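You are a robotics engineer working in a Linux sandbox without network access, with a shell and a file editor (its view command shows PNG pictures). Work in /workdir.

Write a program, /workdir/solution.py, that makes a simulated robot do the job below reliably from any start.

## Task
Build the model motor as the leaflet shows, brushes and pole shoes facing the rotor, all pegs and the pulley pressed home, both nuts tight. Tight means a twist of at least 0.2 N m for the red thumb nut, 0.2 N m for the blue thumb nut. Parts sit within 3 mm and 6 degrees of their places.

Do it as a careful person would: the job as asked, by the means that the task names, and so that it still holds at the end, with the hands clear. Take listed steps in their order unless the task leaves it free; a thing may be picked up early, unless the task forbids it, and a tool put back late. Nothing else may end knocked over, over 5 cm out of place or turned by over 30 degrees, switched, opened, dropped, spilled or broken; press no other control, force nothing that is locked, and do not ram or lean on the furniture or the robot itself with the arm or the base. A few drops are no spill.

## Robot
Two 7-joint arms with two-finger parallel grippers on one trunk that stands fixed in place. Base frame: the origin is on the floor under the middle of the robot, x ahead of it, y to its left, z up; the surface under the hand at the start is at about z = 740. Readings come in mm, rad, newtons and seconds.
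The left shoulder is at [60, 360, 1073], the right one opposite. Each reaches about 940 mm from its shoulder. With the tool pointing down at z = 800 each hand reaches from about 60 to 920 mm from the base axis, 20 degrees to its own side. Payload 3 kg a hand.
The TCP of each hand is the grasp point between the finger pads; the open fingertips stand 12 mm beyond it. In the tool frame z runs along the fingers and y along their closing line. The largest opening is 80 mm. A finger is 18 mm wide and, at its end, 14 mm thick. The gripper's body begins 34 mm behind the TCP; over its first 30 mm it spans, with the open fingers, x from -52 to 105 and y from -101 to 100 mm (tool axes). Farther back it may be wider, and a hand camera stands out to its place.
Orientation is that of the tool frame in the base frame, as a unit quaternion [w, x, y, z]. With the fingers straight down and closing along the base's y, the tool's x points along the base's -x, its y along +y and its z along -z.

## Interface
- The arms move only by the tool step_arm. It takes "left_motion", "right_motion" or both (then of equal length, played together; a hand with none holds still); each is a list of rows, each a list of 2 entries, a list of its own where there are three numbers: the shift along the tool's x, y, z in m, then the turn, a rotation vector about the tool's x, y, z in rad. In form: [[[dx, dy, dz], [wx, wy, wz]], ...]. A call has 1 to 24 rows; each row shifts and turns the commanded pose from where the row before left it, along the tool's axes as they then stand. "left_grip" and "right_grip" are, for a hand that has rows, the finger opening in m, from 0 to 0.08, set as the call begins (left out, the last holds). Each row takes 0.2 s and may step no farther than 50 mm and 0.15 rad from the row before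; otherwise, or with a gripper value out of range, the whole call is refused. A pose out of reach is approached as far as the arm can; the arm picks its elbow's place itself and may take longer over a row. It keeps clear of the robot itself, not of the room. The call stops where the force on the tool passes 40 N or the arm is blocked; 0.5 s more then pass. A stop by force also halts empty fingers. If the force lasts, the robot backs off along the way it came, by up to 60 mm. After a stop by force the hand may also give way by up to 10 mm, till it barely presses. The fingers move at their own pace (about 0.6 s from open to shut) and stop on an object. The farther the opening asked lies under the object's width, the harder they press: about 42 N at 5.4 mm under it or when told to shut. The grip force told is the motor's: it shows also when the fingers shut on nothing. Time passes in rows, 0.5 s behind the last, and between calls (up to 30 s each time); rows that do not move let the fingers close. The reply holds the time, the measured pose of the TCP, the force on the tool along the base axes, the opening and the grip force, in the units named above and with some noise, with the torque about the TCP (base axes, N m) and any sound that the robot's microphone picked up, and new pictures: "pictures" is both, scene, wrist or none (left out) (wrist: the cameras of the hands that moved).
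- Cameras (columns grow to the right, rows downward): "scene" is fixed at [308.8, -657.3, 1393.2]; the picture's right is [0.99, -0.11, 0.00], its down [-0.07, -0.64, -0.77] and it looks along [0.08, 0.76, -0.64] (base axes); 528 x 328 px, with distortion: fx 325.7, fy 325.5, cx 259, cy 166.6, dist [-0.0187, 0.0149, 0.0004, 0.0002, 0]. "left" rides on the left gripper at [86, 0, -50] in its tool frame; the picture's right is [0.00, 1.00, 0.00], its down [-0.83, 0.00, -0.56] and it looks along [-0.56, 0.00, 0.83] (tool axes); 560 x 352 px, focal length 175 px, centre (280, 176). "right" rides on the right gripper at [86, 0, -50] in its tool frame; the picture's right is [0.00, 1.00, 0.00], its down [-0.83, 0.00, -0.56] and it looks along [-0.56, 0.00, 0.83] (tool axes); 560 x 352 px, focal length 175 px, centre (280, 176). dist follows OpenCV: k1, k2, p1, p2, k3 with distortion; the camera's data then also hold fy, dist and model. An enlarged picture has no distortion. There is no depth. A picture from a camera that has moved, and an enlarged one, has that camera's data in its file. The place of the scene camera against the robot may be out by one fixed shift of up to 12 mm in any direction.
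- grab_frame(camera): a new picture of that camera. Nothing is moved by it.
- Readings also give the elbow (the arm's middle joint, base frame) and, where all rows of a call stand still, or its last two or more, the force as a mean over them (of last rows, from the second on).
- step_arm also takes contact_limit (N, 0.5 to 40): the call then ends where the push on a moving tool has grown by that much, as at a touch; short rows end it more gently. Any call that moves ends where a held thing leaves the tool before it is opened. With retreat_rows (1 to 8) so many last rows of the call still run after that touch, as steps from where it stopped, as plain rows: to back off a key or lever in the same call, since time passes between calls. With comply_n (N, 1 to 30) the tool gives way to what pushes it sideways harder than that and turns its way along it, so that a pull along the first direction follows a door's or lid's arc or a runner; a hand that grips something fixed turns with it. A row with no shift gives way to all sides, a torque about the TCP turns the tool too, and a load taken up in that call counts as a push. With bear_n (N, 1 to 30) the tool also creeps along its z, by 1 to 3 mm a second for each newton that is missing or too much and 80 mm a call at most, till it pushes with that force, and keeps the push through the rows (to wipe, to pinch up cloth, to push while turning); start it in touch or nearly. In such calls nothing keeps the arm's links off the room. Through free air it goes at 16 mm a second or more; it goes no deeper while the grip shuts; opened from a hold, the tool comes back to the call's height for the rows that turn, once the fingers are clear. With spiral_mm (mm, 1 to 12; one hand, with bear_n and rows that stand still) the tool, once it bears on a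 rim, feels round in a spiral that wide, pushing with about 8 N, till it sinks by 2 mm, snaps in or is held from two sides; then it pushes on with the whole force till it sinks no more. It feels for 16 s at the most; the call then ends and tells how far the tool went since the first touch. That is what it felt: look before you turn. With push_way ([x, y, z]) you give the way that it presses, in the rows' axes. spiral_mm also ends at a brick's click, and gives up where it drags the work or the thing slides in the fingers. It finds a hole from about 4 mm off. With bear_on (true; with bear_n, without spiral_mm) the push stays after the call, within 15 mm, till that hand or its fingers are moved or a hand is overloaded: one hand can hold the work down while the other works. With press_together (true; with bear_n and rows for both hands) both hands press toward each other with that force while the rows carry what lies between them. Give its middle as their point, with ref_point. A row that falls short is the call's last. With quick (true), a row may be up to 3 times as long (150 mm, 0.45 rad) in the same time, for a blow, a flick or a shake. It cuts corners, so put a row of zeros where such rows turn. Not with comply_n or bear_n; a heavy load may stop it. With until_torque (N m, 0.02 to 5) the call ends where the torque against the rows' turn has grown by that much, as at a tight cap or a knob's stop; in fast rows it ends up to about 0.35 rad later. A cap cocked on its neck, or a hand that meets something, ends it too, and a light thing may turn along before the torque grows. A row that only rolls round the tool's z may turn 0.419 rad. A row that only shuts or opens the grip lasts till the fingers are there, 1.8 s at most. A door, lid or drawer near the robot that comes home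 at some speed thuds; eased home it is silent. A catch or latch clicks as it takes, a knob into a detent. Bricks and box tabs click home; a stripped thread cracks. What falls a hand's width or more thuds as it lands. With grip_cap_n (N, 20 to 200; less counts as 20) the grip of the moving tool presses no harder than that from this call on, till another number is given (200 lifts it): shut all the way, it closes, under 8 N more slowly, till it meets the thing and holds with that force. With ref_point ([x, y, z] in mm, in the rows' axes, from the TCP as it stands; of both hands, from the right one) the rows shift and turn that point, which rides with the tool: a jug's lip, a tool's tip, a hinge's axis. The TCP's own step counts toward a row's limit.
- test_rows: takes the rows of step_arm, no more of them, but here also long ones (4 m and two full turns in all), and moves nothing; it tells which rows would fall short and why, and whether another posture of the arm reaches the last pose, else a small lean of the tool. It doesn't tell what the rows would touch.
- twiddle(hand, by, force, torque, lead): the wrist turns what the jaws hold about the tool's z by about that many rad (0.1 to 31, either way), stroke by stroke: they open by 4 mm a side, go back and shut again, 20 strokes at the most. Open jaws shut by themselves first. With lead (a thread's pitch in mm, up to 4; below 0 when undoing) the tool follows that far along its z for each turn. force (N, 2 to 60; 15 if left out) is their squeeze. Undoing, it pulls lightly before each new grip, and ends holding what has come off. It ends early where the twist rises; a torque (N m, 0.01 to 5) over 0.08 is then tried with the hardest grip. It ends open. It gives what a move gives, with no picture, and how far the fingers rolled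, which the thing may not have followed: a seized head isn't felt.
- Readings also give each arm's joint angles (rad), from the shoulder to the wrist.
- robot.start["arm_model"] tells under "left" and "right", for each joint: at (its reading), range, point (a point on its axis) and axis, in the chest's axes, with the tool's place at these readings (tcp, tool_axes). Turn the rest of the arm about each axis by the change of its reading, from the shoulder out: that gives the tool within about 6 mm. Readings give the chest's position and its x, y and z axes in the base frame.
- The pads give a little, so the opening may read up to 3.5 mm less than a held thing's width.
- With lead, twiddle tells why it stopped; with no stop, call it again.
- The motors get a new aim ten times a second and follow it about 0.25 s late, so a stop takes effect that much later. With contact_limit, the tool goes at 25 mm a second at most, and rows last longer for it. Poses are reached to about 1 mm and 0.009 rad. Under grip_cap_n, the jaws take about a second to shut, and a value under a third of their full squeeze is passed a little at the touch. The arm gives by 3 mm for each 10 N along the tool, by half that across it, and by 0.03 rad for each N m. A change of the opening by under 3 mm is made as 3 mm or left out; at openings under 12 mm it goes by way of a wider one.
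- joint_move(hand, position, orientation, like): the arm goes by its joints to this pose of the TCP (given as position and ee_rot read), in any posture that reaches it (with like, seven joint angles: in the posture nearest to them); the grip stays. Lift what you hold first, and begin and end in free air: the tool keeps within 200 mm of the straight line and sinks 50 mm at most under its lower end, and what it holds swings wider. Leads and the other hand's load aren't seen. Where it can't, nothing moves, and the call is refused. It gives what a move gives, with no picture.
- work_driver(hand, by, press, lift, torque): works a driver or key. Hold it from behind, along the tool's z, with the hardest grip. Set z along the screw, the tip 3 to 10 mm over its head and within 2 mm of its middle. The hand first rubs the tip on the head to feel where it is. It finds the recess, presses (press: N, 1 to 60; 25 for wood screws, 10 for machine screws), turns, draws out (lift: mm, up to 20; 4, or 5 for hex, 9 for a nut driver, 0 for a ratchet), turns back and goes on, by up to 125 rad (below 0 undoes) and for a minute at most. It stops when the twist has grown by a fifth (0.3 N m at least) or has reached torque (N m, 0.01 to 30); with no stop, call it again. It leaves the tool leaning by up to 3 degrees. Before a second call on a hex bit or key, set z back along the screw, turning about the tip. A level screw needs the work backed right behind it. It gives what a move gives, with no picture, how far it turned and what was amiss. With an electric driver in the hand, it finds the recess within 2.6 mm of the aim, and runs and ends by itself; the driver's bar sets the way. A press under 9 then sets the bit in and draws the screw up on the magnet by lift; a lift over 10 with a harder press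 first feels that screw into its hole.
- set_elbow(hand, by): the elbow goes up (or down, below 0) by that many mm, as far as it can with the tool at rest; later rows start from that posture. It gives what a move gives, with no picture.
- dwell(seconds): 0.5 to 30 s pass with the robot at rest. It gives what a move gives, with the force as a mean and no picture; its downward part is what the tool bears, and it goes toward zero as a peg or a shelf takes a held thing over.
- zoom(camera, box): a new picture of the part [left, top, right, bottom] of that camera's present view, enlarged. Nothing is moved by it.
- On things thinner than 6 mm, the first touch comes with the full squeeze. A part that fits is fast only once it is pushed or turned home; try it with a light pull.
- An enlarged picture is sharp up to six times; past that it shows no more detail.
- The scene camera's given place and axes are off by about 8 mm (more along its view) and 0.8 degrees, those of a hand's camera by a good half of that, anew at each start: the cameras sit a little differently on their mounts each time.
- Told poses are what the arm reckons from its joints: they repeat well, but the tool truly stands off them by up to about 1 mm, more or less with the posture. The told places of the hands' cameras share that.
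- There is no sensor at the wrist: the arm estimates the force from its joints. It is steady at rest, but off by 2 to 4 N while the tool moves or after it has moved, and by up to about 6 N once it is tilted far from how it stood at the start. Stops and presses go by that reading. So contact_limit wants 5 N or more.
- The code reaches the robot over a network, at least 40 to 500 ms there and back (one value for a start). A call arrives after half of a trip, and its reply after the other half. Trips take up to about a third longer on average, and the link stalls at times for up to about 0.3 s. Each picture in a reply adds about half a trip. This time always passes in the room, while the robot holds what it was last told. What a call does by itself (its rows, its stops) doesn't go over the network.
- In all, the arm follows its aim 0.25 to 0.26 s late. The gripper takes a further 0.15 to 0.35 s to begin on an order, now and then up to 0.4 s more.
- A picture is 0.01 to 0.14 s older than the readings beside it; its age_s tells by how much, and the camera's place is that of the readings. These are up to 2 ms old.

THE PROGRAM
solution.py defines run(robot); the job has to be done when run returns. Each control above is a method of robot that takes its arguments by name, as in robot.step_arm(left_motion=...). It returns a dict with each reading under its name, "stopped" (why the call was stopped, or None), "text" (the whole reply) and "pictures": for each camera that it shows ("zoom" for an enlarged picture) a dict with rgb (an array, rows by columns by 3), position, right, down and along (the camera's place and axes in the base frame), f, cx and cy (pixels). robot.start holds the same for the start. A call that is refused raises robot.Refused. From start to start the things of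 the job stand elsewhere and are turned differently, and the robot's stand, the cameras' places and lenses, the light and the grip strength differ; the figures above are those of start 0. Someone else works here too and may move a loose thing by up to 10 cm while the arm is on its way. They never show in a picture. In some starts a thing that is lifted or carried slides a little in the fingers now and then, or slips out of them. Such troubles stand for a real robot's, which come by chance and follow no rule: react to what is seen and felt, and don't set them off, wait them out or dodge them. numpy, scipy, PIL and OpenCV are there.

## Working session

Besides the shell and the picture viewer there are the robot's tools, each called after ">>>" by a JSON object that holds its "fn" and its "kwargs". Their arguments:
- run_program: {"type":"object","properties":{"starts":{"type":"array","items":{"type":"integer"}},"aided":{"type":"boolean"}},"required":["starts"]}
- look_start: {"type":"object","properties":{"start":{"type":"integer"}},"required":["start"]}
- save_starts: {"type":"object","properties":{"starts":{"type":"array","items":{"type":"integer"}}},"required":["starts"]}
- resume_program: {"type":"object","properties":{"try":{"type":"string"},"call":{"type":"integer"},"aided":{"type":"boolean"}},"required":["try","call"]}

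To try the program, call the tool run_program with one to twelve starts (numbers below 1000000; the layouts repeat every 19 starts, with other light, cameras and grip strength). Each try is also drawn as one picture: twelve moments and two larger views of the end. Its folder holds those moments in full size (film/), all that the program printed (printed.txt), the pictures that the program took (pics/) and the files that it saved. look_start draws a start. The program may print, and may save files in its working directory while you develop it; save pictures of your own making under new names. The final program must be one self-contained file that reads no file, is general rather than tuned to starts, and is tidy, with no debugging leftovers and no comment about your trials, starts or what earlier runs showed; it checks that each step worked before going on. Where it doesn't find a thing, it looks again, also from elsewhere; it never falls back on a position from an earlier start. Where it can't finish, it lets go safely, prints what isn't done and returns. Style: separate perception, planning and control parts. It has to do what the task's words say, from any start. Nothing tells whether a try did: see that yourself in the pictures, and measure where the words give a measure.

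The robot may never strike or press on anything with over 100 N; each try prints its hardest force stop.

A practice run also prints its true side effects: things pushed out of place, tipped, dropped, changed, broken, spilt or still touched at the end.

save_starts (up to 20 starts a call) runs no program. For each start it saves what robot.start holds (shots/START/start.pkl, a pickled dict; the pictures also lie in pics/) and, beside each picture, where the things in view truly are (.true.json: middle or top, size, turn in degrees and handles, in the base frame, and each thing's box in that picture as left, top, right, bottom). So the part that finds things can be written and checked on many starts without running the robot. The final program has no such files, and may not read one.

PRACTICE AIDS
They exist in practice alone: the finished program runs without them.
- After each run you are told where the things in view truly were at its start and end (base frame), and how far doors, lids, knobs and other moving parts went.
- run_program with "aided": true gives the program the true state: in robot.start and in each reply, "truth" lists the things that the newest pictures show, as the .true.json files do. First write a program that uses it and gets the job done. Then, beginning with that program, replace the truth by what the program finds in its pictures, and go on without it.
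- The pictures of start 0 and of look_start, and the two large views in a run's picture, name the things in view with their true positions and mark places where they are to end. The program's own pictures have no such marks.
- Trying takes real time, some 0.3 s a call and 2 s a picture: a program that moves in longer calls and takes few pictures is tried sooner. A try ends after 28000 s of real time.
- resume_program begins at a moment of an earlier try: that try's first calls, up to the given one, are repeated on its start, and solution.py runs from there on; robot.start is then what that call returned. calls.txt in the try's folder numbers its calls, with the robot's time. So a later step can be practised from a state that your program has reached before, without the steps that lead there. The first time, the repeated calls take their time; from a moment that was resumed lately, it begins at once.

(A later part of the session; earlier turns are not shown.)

```bash
cd /workdir; sed -n 301,561p src/f_planner.py
```

```text
            stop = self.stop(side, grasp, seat @ twin)
            return stop and (stop.cost, stop)

        return cheapest([pair for pair in costs if pair[0] is not None], complete)[1]

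    def meeting(self, part, side, giving, taking):
        """Stops of the giving and the taking arm at which they can both hold the part, or None."""
        grasps = {side: giving, self.other(side): taking}
        left, right = grasps["left"].tool[:3, 2], grasps["right"].tool[:3, 2]
        facing = left @ right < -0.8
        across = unit(right - left + 1e-3 * grasps["left"].tool[:3, 0])
        down = giving.tool[:3, 0] if left @ right < -0.99 else left + right
        level = frame_from((0, 0, 0), across, across * (across @ down) - down)
        level = inverse(pose((giving.contact + taking.contact) / 2) @ level)
        base = self.scene.base.middle
        spots = [(np.clip(base[0], 430, 500), np.clip(base[1] + y, -130, 130)) for y in (-170, 170)]
        spots.sort(key=lambda spot: -abs(spot[1] - base[1]))
        rolls = range(-180, 180, 45) if facing else (-50, -25, 0, 25, 50)
        candidates = [((roll / 60) ** 2 * (not facing) + (yaw / 50) ** 2, turn("z", yaw) @ turn("y", roll) @ level)
                      for roll in rolls for yaw in (-35, 0, 35)]
        cloud = self.scene.cloud(np.r_[spots[0], TABLE + 100], 330, part)

        def complete(attitude):
            for height in (100, 130, 165, 210):
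                frame = shift(*spots[0], TABLE + height) @ attitude
                if all(self.in_free_air(frame @ grasp.tool, self.boxes(grasp.opening, part, grasp), cloud)
                       for grasp in grasps.values()):
                    stops = [self.stop(name, grasp, frame) for name, grasp in grasps.items()]
                    if all(stops) and self.limbs_apart(*stops):
                        return stops[0].cost + stops[1].cost + height / 200, stops
                    if height > 140:
                        break
            return None

        return cheapest(candidates, complete, 6)

    def limbs_apart(self, one, other):
        limbs = [self.kinematics[stop.side].limb(stop.joints) for stop in (one, other)]
        return np.linalg.norm(limbs[0][:, None] - limbs[1], axis=2).min() > 2 * LIMB_RADIUS + 15

    def within_reach(self, side, options, each):
        """(cost, Stop) for the cheapest (cost, grasp, frame) options that an arm reaches; so many for each width."""
        stops, tried, kept = [], collections.Counter(), collections.Counter()
        for cost, grasp, frame in sorted(options, key=first):
            if kept[grasp.width] < each and tried[grasp.width] < 60 + each:
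                tried[grasp.width] += 1
                stop = self.stop(side, grasp, frame)
                if stop:
                    kept[grasp.width] += 1
                    stops.append((cost + stop.cost, stop))
        return stops

    def homes(self, part, side, places, each):
        return self.within_reach(side, places, each) if self.may_place(part, side) else []

    def regripping(self, part):
        """The Stop at which to take hold of a part again that stands on its seat, or None."""
        places = [(cost, grasp, part.frame) for cost, grasp, _ in self.place_options(part)]
        return min((pair for side in self.kinematics for pair in self.homes(part, side, places, 6)),
                   key=first, default=(0, None))[1]

    @staticmethod
    def takeovers(part, giving, places):
        """(cost, grasp) for second hands that fit beside the first and can bring the part to one of the places."""
        options = [(cost, stop.grasp.moved(twin)) for cost, stop in places for twin in part.twins]
        options = [(cost, grasp) for cost, grasp in options if grasp.tool[:3, 2] @ giving.tool[:3, 2] < 0.6][:600]
        rooms = np.full(len(options), 9.0)
        for one, other in ((0, 0), (0, 18), (0, 45), (18, 0), (45, 0)):
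            live = np.flatnonzero(rooms > 1.5)
            if len(live):
                rooms[live] = np.minimum(rooms[live], hands_apart(
                    giving.moved(back=one), [options[k][1].moved(back=other) for k in live]))
        return sorted(((cost + cramp(room), grasp) for (cost, grasp), room in zip(options, rooms) if room > 1.5), key=first)

    def handover(self, part, side, giving):
        """The giving and the taking Stop for passing a held part to a hand that can bring it home, or None."""
        places = self.homes(part, self.other(side), self.place_options(part), 60)
        return cheapest(self.takeovers(part, giving, places), functools.partial(self.meeting, part, side, giving), 8)[1]

    def picking(self, part, *without):
        """The Stop at which to take a part so that it can be brought home, or None."""
        picks, places = self.pick_options(part, *without), self.place_options(part, *without)
        if not picks or not places:
            return None
        families = collections.defaultdict(list)
        for option in sorted(places, key=first):
            families[option[1].family].append(option)

        def directly(side, grasp):
            stop, options = self.stop(side, grasp, part.frame), families[grasp.family]
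            lasts = self.homes(part, side, options, 6) if stop else []
            return (stop.cost + min(lasts, key=first)[0] - options[0][0], stop) if lasts else None

        def by_handover(stop, taking):
            cost, stops = self.meeting(part, stop.side, stop.grasp, taking)
            return stops and (cost, stop)

        sides = self.sides_for(part.middle)
        best = cheapest([(cost + families[grasp.family][0][0] + bias, side, grasp) for cost, grasp, _ in picks
                         if grasp.family in families for bias, side in sides], directly)
        if best[0] > min(picks, key=first)[0] + min(places, key=first)[0] + self.HANDOVER_COST:
            pairs = []
            for bias, side in sides:
                lasts = self.homes(part, self.other(side), places, 60)
                pairs += [(cost + more + bias + self.HANDOVER_COST, stop, taking)
                          for cost, stop in self.within_reach(side, picks, 30)
                          for more, taking in self.takeovers(part, stop.grasp, lasts)[:4]]
            best = min(best, cheapest(pairs, by_handover), key=first)
        return best[1]

    def blocker(self, part, at_seat=True):
        """A loose part that lies on this one or, with at_seat, where it has to go; or None."""
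        seat = self.scene.seat_of(part)
        above = [(shift(z=rise) @ part.frame, -1.5) for rise in (5, 12, 25)]
        on_the_way = [(pose(-out * seat[:3, :3] @ part.way) @ seat, 2.0) for out in (0, part.travel + 5) if at_seat]
        for other, (frame, margin) in itertools.product(self.scene.loose(part), above + on_the_way):
            if np.linalg.norm(other.middle - carry(frame, part.shape.middle)) < part.shape.radius + other.shape.radius \
                    and part.shape.depth(carry(inverse(frame), other.cloud)).min() < margin:
                return other
        return None

    def hindrance(self, part):
        """A loose part without which this one could be brought home, or None."""
        def distance(other):
            return min(np.linalg.norm(other.middle - place) for place in (part.middle, self.scene.seat_of(part)[:3, 3]))

        near = [other for other in sorted(self.scene.loose(part), key=distance) if distance(other) < 110]
        return next((other for other in near[:4] if self.picking(part, other) and self.lifting(other)), None)

    def lifting(self, part):
        """The Stop at which to take a part just to lay it elsewhere, or None."""
        picks = self.pick_options(part)
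        return min(((bias + cost, stop) for bias, side in self.sides_for(part.middle)
                    for cost, stop in self.within_reach(side, picks, 8)), key=first, default=(0, None))[1]

    def gets_shut_in(self, part):
        """Whether no hand will get at a part once the parts before it stand on the base."""
        place = self.scene.parts.index(part)
        frames = {other: self.scene.seat_of(other) if k < place else None for k, other in enumerate(self.scene.parts)}
        with self.scene.supposing({**frames, part: part.frame}):
            return self.lifting(part) is None

    def on_known_ground(self, points):
        """Which points lie amid the places where things have been seen to lie."""
        seen = [thing.middle[:2] for thing in self.scene.things(*self.scene.fixtures)]
        self.ground = np.unique(np.vstack([self.ground, np.round(seen)]), axis=0)
        border = ConvexHull(self.ground).equations
        return (points[..., :2] @ border[:, :2].T + border[:, 2]).max(axis=-1) < 6

    def dragging(self, part):
        """(Stop, last tool pose) for sliding a part under the fingertips to where it can be taken, or None."""
        start, outline = part.frame, part.cloud
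        centre = carry(start, part.shape.skin_points.mean(axis=0))
        top = outline[np.linalg.norm(outline[:, :2] - centre[:2], axis=1) < 14, 2].max()
        cloud = self.scene.cloud(centre, 380, part)
        beside = KDTree(cloud[cloud[:, 2] > outline[:, 2].min() + 1])
        least = min(beside.query(outline[::3])[0].min() - 1, 4)
        span = part.span if abs(start[2, 2]) > 0.99 else 0.0
        presses = [frame_from((*centre[:2], top + 12), turn("z", yaw)[:3, :3] @ (start[:3, 1] if span else X), -Z)
                   for yaw in range(0, 360, 180 if span else 30)]

        def change(share, length, way, yaw):
            return pose(centre + share * length * turn("z", way)[:3, 0]) @ turn("z", share * yaw) @ pose(-centre)

        def complete(*move):
            path = [change(share, *move) for share in np.linspace(0, 1, 3 + int(move[0] + abs(move[2])) // 10)]
            if not self.on_known_ground(carry(path[-1], centre)) or any(
                    beside.query(carry(step, outline[::3]), distance_upper_bound=5)[0].min() < least for step in path):
                return None
            for share in (0.7, 1):
                with self.scene.supposing({part: change(share, *move) @ start}):
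                    if self.lifting(part) is None:
                        return None
            for tool, (_, side) in itertools.product(presses, sorted(self.sides_for(centre))):
                if room_along(hand_boxes(round(span)), [step @ tool for step in [shift(z=40), *path]], cloud) > 4:
                    stop = self.stop(side, Grasp(inverse(start) @ tool, span, np.zeros(3)), start)
                    if stop and self.kinematics[side].solve(path[-1] @ tool, stop.joints) is not None:
                        return 0.0, (stop, path[-1] @ tool)
            return None

        moves = itertools.product((0, 20, 35, 55, 80, 110, 150), range(0, 360, 30), (0, 45, -45, 80, -80) if span else (0,))
        return cheapest([(length / 30 + abs(yaw) / 60, length, way, yaw) for length, way, yaw in moves
                         if length or (yaw and not way)], complete, 60)[1]

    def free_spots(self, part):
        """(cost, point) of spots with room for a part: on the holders, or on the table amid the job's things."""
        things = self.scene.things(part)
        spots = np.mgrid[250:760:15, -560:560:15, TABLE:TABLE + 1].reshape(3, -1).T
        levels = [spots[self.on_known_ground(spots - 20 * X)]]
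        tops = [(x, y, HOLDER_HEIGHT) for x in (-12, 0, 12) for y in (-25, 0, 25)]
        levels += [carry(holder.frame, tops) for holder in self.scene.holders if holder.frame is not None]
        cloud, found = np.vstack([thing.cloud[::3] for thing in things]), []
        for spots in levels:
            room = KDTree(cloud[cloud[:, 2] > spots[0, 2] + 1.5, :2]).query(spots[:, :2])[0] - min(part.shape.radius, 55)
            away = np.linalg.norm(spots - part.middle, axis=1)
            costs = np.maximum(35 - room, 0) / 8 + away / 200 + np.abs(spots[:, 0] - 480) / 150
            found += [(costs[k], spots[k]) for k in np.argsort(costs) if room[k] > 5][:4]
        return found

    def laying(self, part, side, grasp):
        """The Stop at which an arm lays a held part on a free spot, best on a face that it rests on; or None."""
        attitudes = [upright(up) @ twin for up in part.shape.stable_ups or [Z] for twin in part.twins]
        attitudes = [(0, attitude) for attitude in sorted(attitudes, key=lambda turned: tilt_of(turned @ grasp.tool))[:2]]
        spots, candidates = self.free_spots(part), []
        for worry, attitude in attitudes + [(12, pose(rotation=part.frame[:3, :3]))]:
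            middle, foot = carry(attitude, part.shape.middle), carry(attitude, part.shape.corners)[:, 2].min()
            hand = lowest_points(hand_boxes(grasp.opening), attitude @ grasp.tool).min() - 0.5
            resting = shift(-middle[0], -middle[1], -min(foot, hand)) @ attitude
            worry += (tilt_of(resting @ grasp.tool) / 25) ** 2 + max(foot - hand, 0)
            candidates += [(cost + worry, pose(spot) @ turn("z", yaw) @ resting)
                           for cost, spot in spots for yaw in range(0, 360, 45)]
        finished = [carry(self.scene.seat_of(other), other.shape.cloud[::3]) for other in self.scene.parts]

        def complete(frame):
            tool = frame @ grasp.tool
            cloud = np.vstack([self.scene.cloud(tool[:3, 3], 250, part), *finished])
            cloud = cloud[cloud[:, 2] > carry(frame, part.shape.corners)[:, 2].min() + 1.5]
            room = room_along(self.boxes(grasp.opening, part, grasp), (tool, shift(z=25) @ tool), cloud)
            stop = self.stop(side, grasp, frame) if room > 4 else None
            return stop and (stop.cost, stop)

        return cheapest(candidates, complete, 40)[1]

    @staticmethod
    def sides_for(point):
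        """(cost, side) of the arms that may work at a point."""
        return [(max(-sign * point[1], 0) / 150, side) for side, sign in (("left", 1), ("right", -1))
                if sign * point[1] > -470]

    @staticmethod
    def boxes(opening, part=None, grasp=None):
        """The hand's boxes, with one more for a part that it holds."""
        middles, halves = hand_boxes(round(opening))
        if part is None:
            return middles, halves
        corners = carry(inverse(grasp.tool), part.shape.corners)
        low, high = corners.min(axis=0), corners.max(axis=0)
        return np.vstack([middles, (low + high) / 2]), np.vstack([halves, (high - low) / 2])

    @staticmethod
    def in_free_air(tool, boxes, cloud, margin=18.0):
        return lowest_points(boxes, tool).min() > TABLE + 45 and room_for(boxes, tool, cloud, margin) >= margin

    def way(self, side, joints, target, goal, boxes, cloud):
        """How far to rise before a move by the joints, and the raised end of it: (rise, pose, joints) or None."""
        kinematics = self.kinematics[side]
        here = kinematics.forward(joints)[0]
        rises = sorted(itertools.product((0, 30, 65, 110, 170, 250), repeat=2), key=lambda pair: sum(pair) + max(pair))

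        @functools.lru_cache(maxsize=None)
        def raised(at_end, rise):
            tool = shift(z=rise) @ (target if at_end else here)
            return kinematics.solve(tool, goal if at_end else joints) if self.in_free_air(tool, boxes, cloud) else None

        for before, after in rises:
            ends = raised(False, before), raised(True, after)
            if ends[0] is not None and ends[1] is not None and all(
                    self.in_free_air(shift(z=-8) @ kinematics.forward(step)[0], boxes, cloud) and self.limb_is_clear(side, step)
                    for step in np.linspace(*ends, 14)[1:-1]):
                return before, shift(z=after) @ target, ends[1]
        return None
```

```bash
cd /workdir; cat src/j_fitter.py; cat dev/xdev.py dev/off.py dev/rep.py dev/lg
```

```text
# ======================================================================================
# Control: picking parts up, passing them on and bringing them home
# ======================================================================================

TOUCH = 7.0
HOVER = 6.0
PITCH = 1.0
TIGHTENING = 0.35
TIGHT = 0.23


class Fitter:
    """The skills that handle one part."""

    def __init__(self, scene, mover, lookout):
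        self.scene, self.mover, self.planner, self.lookout = scene, mover, mover.planner, lookout

    def close_on(self, arm, part, grasp):
        """Shuts the jaws and checks by their width that they have the part."""
        arm.set_opening(0)
        if not -4.5 < arm.width - grasp.width < 1.5:
            arm.set_opening(max(grasp.opening, arm.width + JAW_PLAY))
            arm.glide(arm.aim @ shift(z=-45), stride=15)
            return False
        tool = inverse(part.frame) @ arm.tool
        tool = tool @ shift(y=(inverse(tool) @ grasp.tool)[1, 3])
        arm.load = Load(part, Grasp(tool, grasp.width, grasp.contact, grasp.cost), arm.width)
        return True

    def let_go(self, arm, back=45.0):
        opening, arm.load = arm.load.grasp.opening, None
        arm.set_opening(opening)
        arm.glide(arm.aim @ shift(z=-15), arm.aim @ shift(z=-back), stride=12)

    @staticmethod
    def lose_sight_of(thing, why):
        thing.forget()
        return Trouble(f"the {thing.name} {why}")

    def approach(self, part, stop, opening):
        """Brings a hand to 40 mm short of a grasp, looking at the part twice on the way."""
        arm, views = self.mover.take_turn(stop.side), []
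        self.mover.travel(arm, stop.tool @ shift(z=-85), stop.joints, opening)
        if not self.lookout.close_look(arm, part, views):
            raise self.lose_sight_of(part, "is not where it was seen")
        self.mover.expect_free(arm, arm.glide(part.frame @ stop.grasp.tool @ shift(z=-40), stride=20))
        if not self.lookout.close_look(arm, part, views):
            raise self.lose_sight_of(part, "has moved")
        return arm

    @staticmethod
    def reach_in(arm, tool, opening=None):
        """Feels its way to a grasp; draws back and gives False if something is in the way."""
        start = arm.aim
        arm.glide(tool @ shift(z=-16), tool, stride=5, opening=opening, contact_limit=TOUCH)
        if gap(arm.tool, tool)[0] > 3:
            arm.glide(start, stride=15)
            return False
        return True

    def grip(self, part, stop):
        grasp = stop.grasp
        arm = self.approach(part, stop, grasp.opening)
        tool = part.frame @ grasp.tool
        tool = shift(z=max(TABLE + 1.2 - lowest_points(hand_boxes(grasp.opening), tool).min(), 0)) @ tool
        if not self.reach_in(arm, tool) or not self.close_on(arm, part, grasp):
            raise self.lose_sight_of(part, "could not be gripped as planned")
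        return arm

    def pick(self, part, stop):
        arm = self.grip(part, stop)
        start = arm.aim
        if arm.glide(shift(z=12) @ start, stride=4, contact_limit=16)["stopped"]:
            arm.glide(start, stride=4, contact_limit=16)
            self.let_go(arm)
            raise self.lose_sight_of(part, "is caught on something")
        self.mover.expect_free(arm, arm.glide(shift(z=45) @ start, stride=10))
        self.lookout.check_load(arm)
        return arm

    def drag(self, part, stop, end):
        """Slides a part over the table under the fingertips."""
        change = end @ inverse(stop.tool)
        arm = self.approach(part, stop, stop.grasp.width)
        tool = part.frame @ stop.grasp.tool
        arm.glide(shift(z=8) @ tool, shift(z=-4) @ tool, stride=4, contact_limit=TOUCH)
        arm.bear(-UP, 10, 2)
        arm.glide(change @ arm.aim, stride=6, bear_n=10)
        arm.glide(shift(z=50) @ arm.aim, stride=15)
        part.frame = change @ part.frame
        if not self.lookout.close_look(arm, part, []):
            part.forget()

    def hand_over(self, giver, giving, taking):
        part, taker, grasp, views = giver.load.part, giver.other, taking.grasp, []
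        self.mover.travel(giver, giving.tool, giving.joints)
        if self.lookout.check_load(giver):
            return giver
        self.mover.travel(taker, part.frame @ grasp.tool @ shift(z=-70), taking.joints, grasp.opening)
        offset = np.eye(4)
        for back in (35, 0):
            held = part.frame
            part.frame = offset @ held
            if not self.lookout.close_look(taker, part, views, (1.5, 1.5, 1.5, 0.7, 0.7, 0.7)):
                taker.glide(taker.aim @ shift(z=-40), stride=20)
                raise Trouble(f"the {taker.side} hand does not see the {part.name}")
            seen, offset = part.frame, part.frame @ inverse(held)
            taker.glide(seen @ grasp.tool @ shift(z=-back), stride=5, contact_limit=TOUCH)
        part.frame = seen
        if gap(taker.tool, seen @ grasp.tool)[0] > 3:
            taker.glide(taker.aim @ shift(z=-60), stride=15)
            raise Trouble(f"the {taker.side} hand could not reach the {part.name}")
        if not self.close_on(taker, part, grasp):
            raise Trouble(f"the {taker.side} hand did not grip the {part.name}")
        self.let_go(giver, 60)
        self.lookout.check_load(taker)
        return taker

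    def lay_down(self, arm):
        """Lays the held part on a free spot."""
        part = arm.load.part
        stop = self.planner.laying(part, arm.side, arm.load.grasp)
        if stop is None:
            raise Trouble(f"there is no place for the {part.name}")
        self.mover.take_turn(arm.side)
        self.mover.travel(arm, shift(z=70) @ stop.tool, stop.joints)
        self.set_down(arm, stop.tool)
        if not self.lookout.close_look(arm, part, []):
            part.forget()

    def set_down(self, arm, tool=None):
        """Lowers the held part till it touches, at the tool pose or else straight below, and lets go."""
        tool = shift(z=TABLE - arm.load.part.corners[:, 2].min()) @ arm.aim if tool is None else tool
        if not arm.glide(shift(z=15) @ tool, stride=5, contact_limit=TOUCH)["stopped"]:
            arm.glide(shift(z=-3) @ tool, stride=2.5, contact_limit=TOUCH)
        self.let_go(arm)

    @contextlib.contextmanager
    def braced_for(self, part):
        """Has the other hand hold the motor while a part is pushed on sideways."""
        if not part.goes_on_sideways:
            yield
            return
        stop, post = self.planner.bracing(), self.scene.parts[0]
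        arm = self.mover.arms[stop.side]
        self.mover.travel(arm, stop.tool @ shift(z=-50), stop.joints, stop.grasp.opening)
        if not self.lookout.check_motor(arm, post, []) or not self.reach_in(arm, self.planner.bracing().tool):
            raise Trouble("the motor cannot be held")
        try:
            arm.set_opening(0)
            if abs(arm.width - stop.grasp.width) > 4:
                raise Trouble("the motor was not gripped")
            yield
        finally:
            arm.set_opening(stop.grasp.opening + 6)
            arm.glide(arm.aim @ shift(z=-60), stride=15)

    def bring_home(self, arm, stop):
        """Brings the held part onto its seat and lets go. False if things have shifted and it needs a new plan."""
        part, scene, views = arm.load.part, self.scene, []
        twin = inverse(scene.seat_of(part)) @ stop.frame

        def tool_at(out):
            return scene.seat_of(part) @ pose(-out * part.way) @ twin @ arm.load.grasp.tool

        def all_in_place():
            if self.lookout.check_load(arm):
                return False
            if self.lookout.check_motor(arm, part, views):
                return True
            arm.glide(shift(z=40) @ arm.aim, stride=15)
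            raise Displaced("the motor is not where it was seen")

        hover = part.travel + HOVER
        self.mover.take_turn(arm.side)
        self.mover.travel(arm, shift(z=40) @ tool_at(hover), stop.joints)
        if not all_in_place():
            return False
        with self.braced_for(part):
            arm.glide(shift(z=38) @ tool_at(hover), tool_at(hover), stride=5, contact_limit=TOUCH)
            if not all_in_place():
                return False
            if part.fit == "screwed":
                arm.glide(tool_at(hover - 2), tool_at(part.travel - 4), stride=1.5, contact_limit=TOUCH - 1)
                snapped = False
            else:
                snapped = self.enter(arm, tool_at(hover - 2), tool_at(0))
            if not snapped:
                self.finish(arm, tool_at(0))
            self.let_go(arm, 40)
        return True

    def enter(self, arm, start, home):
        """Starts a part into its seat, feeling round for it if it stands on the rim. True if it snapped home."""
        part = arm.load.part
        way = self.scene.seat_of(part)[:3, :3] @ part.way
        pressed = part.fit == "pressed"

        def on_the_rim():
            return part.travel - (home[:3, 3] - arm.tool[:3, 3]) @ way < (4.2 if part.goes_on_sideways else 3.0)

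        reply = arm.glide(start, pose((7 - part.travel) * way) @ home, stride=2, contact_limit=14 if pressed else TOUCH)
        if on_the_rim():
            reply = arm.bear(way, 15 if pressed else 8, spiral_mm=4)
        if on_the_rim() and not arm.glide(start, stride=2, contact_limit=TOUCH + 2)["stopped"]:
            arm.glide(shift(z=30) @ start, stride=6)
            raise Trouble(f"the {part.name} does not go in")
        return "snap" in reply["text"]

    def finish(self, arm, home):
        """Takes a part that has entered the rest of the way, as its fit asks."""
        part = arm.load.part
        way = self.scene.seat_of(part)[:3, :3] @ part.way
        home = pose(((home[:3, 3] - arm.aim[:3, 3]) @ way) * way) @ arm.aim
        if part.fit == "loose":
            arm.glide(pose(3 * way) @ home, stride=2.5, contact_limit=TOUCH + 2)
        elif part.fit == "pressed":
            self.press(arm, home, way)
        else:
            self.screw(arm, home, way)

    @staticmethod
    def press(arm, home, way):
        """Presses ever harder till the part snaps home; the arm's own spring turns overshoot into force."""
        for overshoot, stride in ((7, 1.5), (11, 1.5), (15, 1.5), (17, 4), (20, 6)):
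            if "snap" in arm.glide(pose(overshoot * way) @ home, stride=stride)["text"]:
                break
        arm.glide(pose(((arm.tool[:3, 3] - home[:3, 3]) @ way) * way) @ home, stride=3)

    def screw(self, arm, home, way):
        """Runs a nut down its stud till it bears the twist."""
        part = arm.load.part
        arm.bear(way, 5)
        for lead in (PITCH, 0.01, 0.01, 0.01, 0.01):
            arm.call("twiddle", hand=arm.side, by=31, force=15, torque=TIGHTENING, lead=lead)
            arm.aim = arm.tool
            arm.glide(pose(home[:3, 3] - way, arm.tool[:3, :3]), stride=1.5, contact_limit=TOUCH)
            part.tight = self.twist_borne(arm, way) > TIGHT
            if part.tight:
                return

    @staticmethod
    def twist_borne(arm, way):
        """Grips a nut hard, turns it a little further, and gives the twist with which it resists."""
        arm.set_opening(0)
        idle, twists = arm.moment, []
        for degrees in (3, 2, 2):
            arm.glide(arm.aim @ turn("z", degrees))
            twists.append((idle - arm.moment) @ way)
        return np.median(twists)

    def finish_again(self, part):
        """Takes hold of a part that is not yet home on its seat, and finishes it."""
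        out = self.scene.standing_out(part)
        part.frame = self.scene.seat_of(part) @ pose(-out * part.way)
        stop = self.planner.regripping(part)
        if stop is None:
            raise Trouble(f"no hand can get at the {part.name}")
        arm = self.grip(part, stop)
        with self.braced_for(part):
            self.finish(arm, self.scene.seat_of(part) @ stop.grasp.tool)
            self.let_go(arm, 40)
        return arm
# ---- development wrapper: logging, overlays, checkpoints ----
import pickle, os, time, glob, traceback, builtins
from PIL import Image
np.set_printoptions(precision=2,suppress=True,linewidth=220)
LOG=open('log.txt','w',buffering=1)
def log(*a): print(*a,file=LOG)
CFG=eval(open('/workdir/dev/cfg.txt').read())
NC=[0]; NP=[0]; JOB=[None]; TRUTH={}
def rel(a,b):
    d=inverse(a)@b; return f'{np.round(d[:3,3],1)}{np.round(np.degrees(vector_of(d[:3,:3])),1)}'
def wrel(a,b,shape):
    return f'{np.round(carry(b,shape.middle)-carry(a,shape.middle),1)}{np.round(np.degrees(vector_of(b[:3,:3]@a[:3,:3].T)),1)}'
def print(*a,**k):
    if 'file' in k: return builtins.print(*a,**k)
    log('!!',*a); NP[0]+=1
    if NP[0]<=3 or 'motor is built' in str(a[0]) or 'not done' in str(a[0]): builtins.print(NC[0],str(a[0])[:60])
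class Proxy:
    def __init__(s,r,start): s.r=r; s.start=start; s.Refused=r.Refused
    def __getattr__(s,n):
        f=getattr(s.r,n)
        def g(**k):
            try: r=f(**k)
            except s.Refused as e: NC[0]+=1; log(NC[0],n,'REFUSED',str(e)[:200]); raise
            NC[0]+=1
            for t in r.get('truth',[]) or []: TRUTH[t['name']]=t
            if n not in('zoom','grab_frame','dwell'):
                h=k.get('hand') or ('left' if 'left_motion' in k else 'right')
                o={a:(np.round(b,3).tolist() if a!='hand' else b) for a,b in k.items() if a not in('left_motion','right_motion','hand','like','orientation','position')}
                ex=[l for l in r['text'].split('\n') if l and not l.startswith(('left','right','chest','clock','stopped','stops so far'))]
                log(f" {NC[0]} {r['clock']} {n[:4]} {h[0]}",' '.join(f'{a[:12]}={b}' for a,b in o.items()),np.array(r[h+'_position']),'F',np.array(r[h+'_contact_force']),'w',r[h+'_gripper_width'],(r['stopped'] or '').replace('stopped in ','').replace(' (the readings are from after the stop); the commanded pose is now the measured one','').replace(' (right hand)','').replace(' (left hand)','').replace('the force on the tool changed by as much as was asked; the commanded pose now lies on the row','TOUCH@@').split('@@')[0][:130],*[e[:400] for e in ex])
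            return r
        return g
def save_view(v,items,tag):
    im=v.rgb.copy()
    for shape,frame in items:
        idx=shape.edges_seen_from(carry(inverse(frame),v.camera[:3,3]))
        P=carry(frame,shape.edge_points[idx]); P=P[v.shows(P,[i for i in items if i[0] is not shape])]
        for u,w in v.project(P): cv2.circle(im,(int(round(u*16)),int(round(w*16))),10,(255,0,255),-1,cv2.LINE_AA,4)
    Image.fromarray(im).save(f'v{NC[0]:04d}_{tag}.jpg',quality=90)
    if CFG.get('keep'): pickle.dump(({'rgb':v.rgb,'f':v.focal,'cx':v.centre[0]+.5,'cy':v.centre[1]+.5},v.tool,v.camera,[f for _,f in items]),open(f'v{NC[0]:04d}_{tag}.pkl','wb'))
LAST=[None]
def wrap_(cls,name,fn):
    old=getattr(cls,name)
    setattr(cls,name,lambda self,*a,**k: fn(old,self,*a,**k))
def _pic(old,self,*a):
    LAST[0]=old(self,*a); return LAST[0]
wrap_(Arm,'picture',_pic)
def _cl(old,self,arm,part,views,*a):
    f=part.frame; r=old(self,arm,part,views,*a); s=edge_support(part.shape,views[-1:],part.frame,self.scene.bodies(part))
    log(f'  look {NC[0]} {r} sup {s[0]:.2f}/{s[1]:.0f}',wrel(f,part.frame,part.shape)); save_view(views[-1],[part.body],'look'); return r
wrap_(Lookout,'close_look',_cl)
def _ld(old,self,arm):
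    g=arm.load.grasp.tool; p=arm.load.part
    try: r=old(self,arm)
    except Trouble:
        if p.frame is not None: save_view(LAST[0],[p.body],'load')
        raise
    F=LAST[0].tool@inverse(arm.load.grasp.tool); s=edge_support(p.shape,LAST,F,self.scene.bodies(p)); d=inverse(arm.load.grasp.tool)@g
    log(f'  load {NC[0]} slid={r} sup {s[0]:.2f}/{s[1]:.0f}',rel(np.eye(4),d)); save_view(LAST[0],[(p.shape,F)],'load'); return r
wrap_(Lookout,'check_load',_ld)
def _mo(old,self,arm,part,views):
    f=self.scene.base.frame; r=old(self,arm,part,views); m=self.scene.motor(); s=edge_support(m.shape,LAST,m.frame,[part.body])
    log(f'  motor {NC[0]} {r} sup {s[0]:.2f}/{s[1]:.0f}',rel(f@part.seat,m.frame@part.seat),m.frame[:3,3]); save_view(LAST[0],[m.body,part.body],'motor'); return r
wrap_(Lookout,'check_motor',_mo)
def _se(old,self,arm,part):
    f=self.scene.base.frame; p0=part.frame; r=old(self,arm,part); m=self.scene.motor(); s=edge_support(part.shape,LAST,part.frame,[m.body])
    log(f'  seat {NC[0]} proud={r if r is None else round(r,2)} sup {s[0]:.2f} base',rel(f,m.frame),'felt',np.round(carry(inverse(f@part.seat),carry(p0,part.shape.middle))-part.shape.middle,1)); save_view(LAST[0],[m.body,part.body],'seat'); return r
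wrap_(Lookout,'measure_seating',_se)
def desc(st): return st and f"{st.side[0]} w{st.grasp.width} tcp{np.round(st.grasp.tool[:3,3],0)} tilt{tilt_of(st.tool):.0f} str{st.cost:.1f} at{np.round(st.tool[:3,3])}"
for _n in('picking','placing','laying','handover','dragging','regripping'):
    def _pl(old,self,*a,_n=_n):
        t=time.time(); r=old(self,*a); log(f'  {_n} {a[0].name} {time.time()-t:.0f}s',[desc(x) for x in r] if isinstance(r,list) else (desc(r[0]),wrel(r[0].tool,r[1],a[0].shape)) if isinstance(r,tuple) else desc(r))
        if r is None and _n!='placing': pickle.dump(state(JOB[0]),open(f'none{NC[0]}.pkl','wb'))
        return r
    wrap_(Planner,_n,_pl)
def _way(old,self,side,joints,target,goal,*a):
    r=old(self,side,joints,target,goal,*a)
    if r is None or r[0]>110 or r[1][2,3]-target[2,3]>120: log('  way',r and (r[0],round(r[1][2,3]-target[2,3])),joints,goal)
    return r
wrap_(Planner,'way',_way)
_fm=fit_mount
def fit_mount(*a):
    r=_fm(*a); log(f'  mount {r[0]:.2f}',rel(NOMINAL_MOUNT,r[1]),r[2][:3,3],round(np.degrees(np.arctan2(r[2][1,0],r[2][0,0])),1)); return r
_tb=Fitter.twist_borne
def _tb2(arm,way):
    r=_tb(arm,way); log('  twist',round(r,2),arm.moment); return r
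Fitter.twist_borne=staticmethod(_tb2)
_find=find
def find(thing,*a):
    r=_find(thing,*a); log(f'  find {thing.name} {r[0]:.2f}',r[1] is not None and (np.round(carry(r[1],thing.shape.middle)),r[1][2,:3])); return r
def state(job):
    sc=job.scene
    return dict(n=NC[0],frames=[t.frame for t in [sc.base,*sc.holders,*sc.parts]],mounted=[p.mounted for p in sc.parts],fix=[(f.name,f.frame) for f in sc.fixtures],
      arms={s:(a.mount,a.aim) for s,a in job.mover.arms.items()},start=START[0])
def restore(sc,st):
    for t,f in zip([sc.base,*sc.holders,*sc.parts],st['frames']): t.frame=f
    for p,m in zip(sc.parts,st['mounted']): p.mounted=m
    sc.fixtures=[Thing(n,globals()[n.replace(' ','_')+'_shape'](),[],[],f) for n,f in st['fix']]
class Halt(Exception): pass
def _mount(old,self,part):
    k=self.scene.parts.index(part); pickle.dump(state(self),open(f'ck{k}.pkl','wb')); log(f'== {k} {part.name} call {NC[0]}')
    if k>=CFG.get('stop',99): raise Halt
    return old(self,part)
wrap_(Job,'mount',_mount)
def _cg(old,self):
    pickle.dump(state(self),open('ck_s.pkl','wb')); log(f'== surveyed call {NC[0]}')
    if CFG.get('stop')==-1: raise Halt
    return old(self)
wrap_(Job,'clear_ground',_cg)
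START=[None]
def run(robot):
    global ATTEMPTS
    ATTEMPTS=CFG.get('attempts',ATTEMPTS)
    st=CFG.get('resume') and pickle.load(open('/workdir/runs/'+CFG['resume']+'.pkl','rb'))
    START[0]=st['start'] if st else {**robot.start,'pictures':{k:{'rgb':np.broadcast_to(np.uint8(0),v['rgb'].shape),'f':v['f']} for k,v in robot.start['pictures'].items()}}
    global job
    job=JOB[0]=Job(Proxy(robot,START[0]))
    if st:
        NC[0]=CFG.get('call',st['n']); restore(job.scene,st); r=robot.dwell(seconds=.5); NC[0]+=1
        for s,a in job.mover.arms.items(): a.read(r); a.mount,a.aim=st['arms'][s]
        job.lookout.first_survey=lambda:None
        if not CFG.get('clear'): job.clear_ground=lambda:None
    if 'hook' in CFG: exec(open('/workdir/dev/'+CFG['hook']).read(),globals())
    try: job.run()
    except Halt: pass
    except Exception: log(traceback.format_exc()); builtins.print(traceback.format_exc()[-500:])
    pickle.dump(state(job),open('ck_end.pkl','wb')); log('== end',NC[0],time.process_time())
from common import *
S=load('z');globals().update(S)
def desc(st): return st and f"{st.side[0]} w{st.grasp.width} tcp{np.round(st.grasp.tool[:3,3],0)} tilt{tilt_of(st.tool):.0f} str{st.cost:.1f}"
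def world(path):
    st=pickle.load(open(f'/workdir/runs/{path}.pkl','rb')); s0=st['start']
    chest=pose(s0['chest position'],np.array(s0['chest axes']).T)
    K={h:Kinematics(s0['arm_model'][h],chest) for h in('left','right')}
    sc=Scene()
    for t,f in zip([sc.base,*sc.holders,*sc.parts],st['frames']): t.frame=f
    for p,m in zip(sc.parts,st['mounted']): p.mounted=m
    sc.fixtures=[Thing(n,S[n.replace(' ','_')+'_shape'](),[],[],f) for n,f in st['fix']]
    return sc,Planner(sc,K)
def plan(sc,out='/workdir/tmp/a.png',box=None,k=1.2,extra=()):
    b=sc.base.middle; x0,x1,y0,y1=box or (230,900,b[1]-450,b[1]+450)
    im=np.full((int((x1-x0)*k),int((y1-y0)*k),3),255,np.uint8)
    C=dict(red=(220,0,0),orange=(255,140,0),yellow=(220,200,0),green=(0,150,0),blue=(0,60,255),black=(0,0,0),white=(230,230,230),metal=(140,150,160),grey=(180,180,190),iron=(90,90,90),brass=(200,160,40),copper=(170,80,30),wood=(220,190,140),hand=(255,0,255))
    sol=[(carry(F,s.corners),s.colour) for sh,F in sc.bodies() for s in sh.solids]
    px=lambda P:cv2.convexHull(np.int32(np.c_[(y1-P[:,1])*k,(x1-P[:,0])*k]))
    for P,c in sorted(sol,key=lambda e:e[0][:,2].max() if e[0][:,2].max()<950 else 0): cv2.fillPoly(im,[px(P)],C[c]); cv2.polylines(im,[px(P)],True,(60,60,60))
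    for sh,F in extra:
        for s in sh.solids: cv2.polylines(im,[px(carry(F,s.corners))],True,(255,0,255))
    Image.fromarray(im).save(out)
from off import *
def pic(run,n):
    fs=sorted([f for f in glob.glob(f'/workdir/runs/{run}/pics/*.json') if '/000_' not in f],key=lambda f:int(f.split('/')[-1].split('_')[0]))
    ns=[int(l.split()[0]) for l in open(f'/workdir/runs/{run}/calls.txt') if 'zoom' in l or 'grab_frame' in l]
    f=fs[ns.index(n)]; m=json.load(open(f)); m['rgb']=np.array(Image.open(f[:-4]+'png').convert('RGB')); m['kind']=f.split('_')[-1][:-5]; return m
def tool_of(m):
    return pose(m['position'],Rotation.from_matrix(np.column_stack([m['right'],m['down'],m['along']])).as_matrix())@inverse(NOMINAL_MOUNT)
def panos(run,upto=8,first_=0):
    """(side, Panorama, call) of a run, with the nominal mount"""
    out=[]; L=[l.split() for l in open(f'/workdir/runs/{run}/calls.txt')]
    for l in L:
        if 'grab_frame' in l and int(l[0])>=first_ and len(out)<upto:
            n=int(l[0]); w=pic(run,n); P=[pic(run,n+k) for k in(1,2,3,4)]; T=[]; size=np.array(w['rgb'].shape[1::-1],float)
            for p,c in zip(P,((0.5,0),(1.5,0),(0.5,1),(1.5,1))):
                (a,b),(c_,d)=np.rint(np.array([c,np.add(c,1)])*size/3).astype(int)
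                T.append(np.clip(p['rgb']*(w['rgb'][b:d,a:c_].mean()/p['rgb'].mean()),0,255).astype(np.uint8))
            whole={**P[0],'rgb':np.vstack([np.hstack(T[:2]),np.hstack(T[2:])])}; t=tool_of(P[0])
            out.append((w['kind'],Panorama(whole,white_of(w['rgb']),t,NOMINAL_MOUNT,[(hand_shape(80,False),t)]),n))
    return out
#!/bin/bash
# lg run from-pattern [to-pattern]: compact log
awk -v a="$2" -v b="$3" '$0~a{f=1} b!=""&&$0~b{f=0} f' /workdir/runs/$1/log.txt | cut -c1-${W:-200}
```

```bash
cd /workdir; cat dev/common.py; dmesg 2>/dev/null | tail -5; cat /sys/fs/cgroup/memory.events 2>/dev/null; for s in 1 4 7 9 14 5 6; do echo "--- $s"; ls runs/027_start$s; tail -2 runs/027_start$s/log.txt 2>/dev/null| cut -c1-150; done
```

```text
import sys, pickle, glob, os, json, time
import numpy as np, cv2
from PIL import Image
np.set_printoptions(precision=2,suppress=True,linewidth=200)
def load(upto='z'):
    g={'__name__':'sol'}
    import types
    m=types.ModuleType('sol'); sys.modules['sol']=m
    for f in sorted(glob.glob('/workdir/src/*.py')):
        if os.path.basename(f)[0]<=upto: exec(compile(open(f).read(),f,'exec'),m.__dict__)
    return {k:v for k,v in m.__dict__.items() if not k.startswith('__')}
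def tile(ims,nc,out):
    w=max(i.shape[1] for i in ims);h=max(i.shape[0] for i in ims)
    M=np.zeros((h*((len(ims)+nc-1)//nc),w*nc,3),np.uint8)
    for i,im in enumerate(ims): M[(i//nc)*h:(i//nc)*h+im.shape[0],(i%nc)*w:(i%nc)*w+im.shape[1]]=im if im.ndim==3 else im[...,None]
    Image.fromarray(M).save(out)
def overlay(view,items,S,scale=1,col=(255,0,255)):
    im=cv2.resize(view.rgb,None,fx=scale,fy=scale,interpolation=cv2.INTER_CUBIC).copy()
    for shape,frame in items:
        idx=shape.edges_seen_from(S['carry'](S['inverse'](frame),view.camera[:3,3]))
        P=S['carry'](frame,shape.edge_points[idx]); P=P[view.shows(P)]
        for u,v in (view.project(P)+.5)*scale-.5:
            cv2.circle(im,(int(round(u*16)),int(round(v*16))),int(8*scale),col,-1,cv2.LINE_AA,4)
    return im
--- 1
calls.txt
film
film.png
log.txt
pics
printed.txt
solution.py
 46 39.1 join r  [ 492.3 -159.9 1042.7] F [-0.5  1.3 -0.3] w 79.9 
 53 43.8 join r  [ 722.1 -159.7 1042.8] F [-0.1  0.8  1.3] w 79.9 
--- 4
calls.txt
film
film.png
log.txt
pics
printed.txt
solution.py
  find base 0.86 (array([ 454., -153.,  751.]), array([ 0., -0.,  1.]))
  find base 0.77 (array([ 452., -158.,  751.]), array([0., 0., 1.]))
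--- 7
calls.txt
film
film.png
log.txt
pics
printed.txt
solution.py
 60 79.3 join l  [546.5 278.7 998.5] F [-0.9  1.4  1. ] w 80.1 
 61 81.7 join l  [350.  -55.3 985.5] F [-0.4  1.   0.6] w 80.1 
--- 9
calls.txt
film
film.png
log.txt
pics
printed.txt
solution.py
 64 138.2 join l  [ 491.5 -150.2  892.2] F [ 0.4 -1.4 -0.1] w 79.9 
 67 142.8 join l  [ 449.4 -134.3  860.5] F [-0.7  0.3 -0.5] w 79.9 
--- 14
calls.txt
film
film.png
log.txt
pics
printed.txt
solution.py
  find base 0.75 (array([ 502., -103.,  751.]), array([0., 0., 1.]))
  find base 0.86 (array([ 503., -101.,  751.]), array([0., 0., 1.]))
--- 5
log.txt
pics
printed.txt
solution.py
 31 153.2 join r  [ 722.4 -480.1 1041.9] F [ 1.2 -1.2  0.5] w 79.9 
 38 192.0 join r  [ 492.5 -480.  1042.2] F [ 1.1 -0.4  1.7] w 79.9 
--- 6
log.txt
pics
printed.txt
solution.py
  mount 0.41 [ 1.2  3.  -4.6][-0.1 -0.1  0.3] [549.64 -83.53 761.75] 90.0
  mount 0.39 [ 1.   2.9 -4.7][-0.1 -0.1  0.3] [ 549.49 -119.9   761.77] 90.0
```

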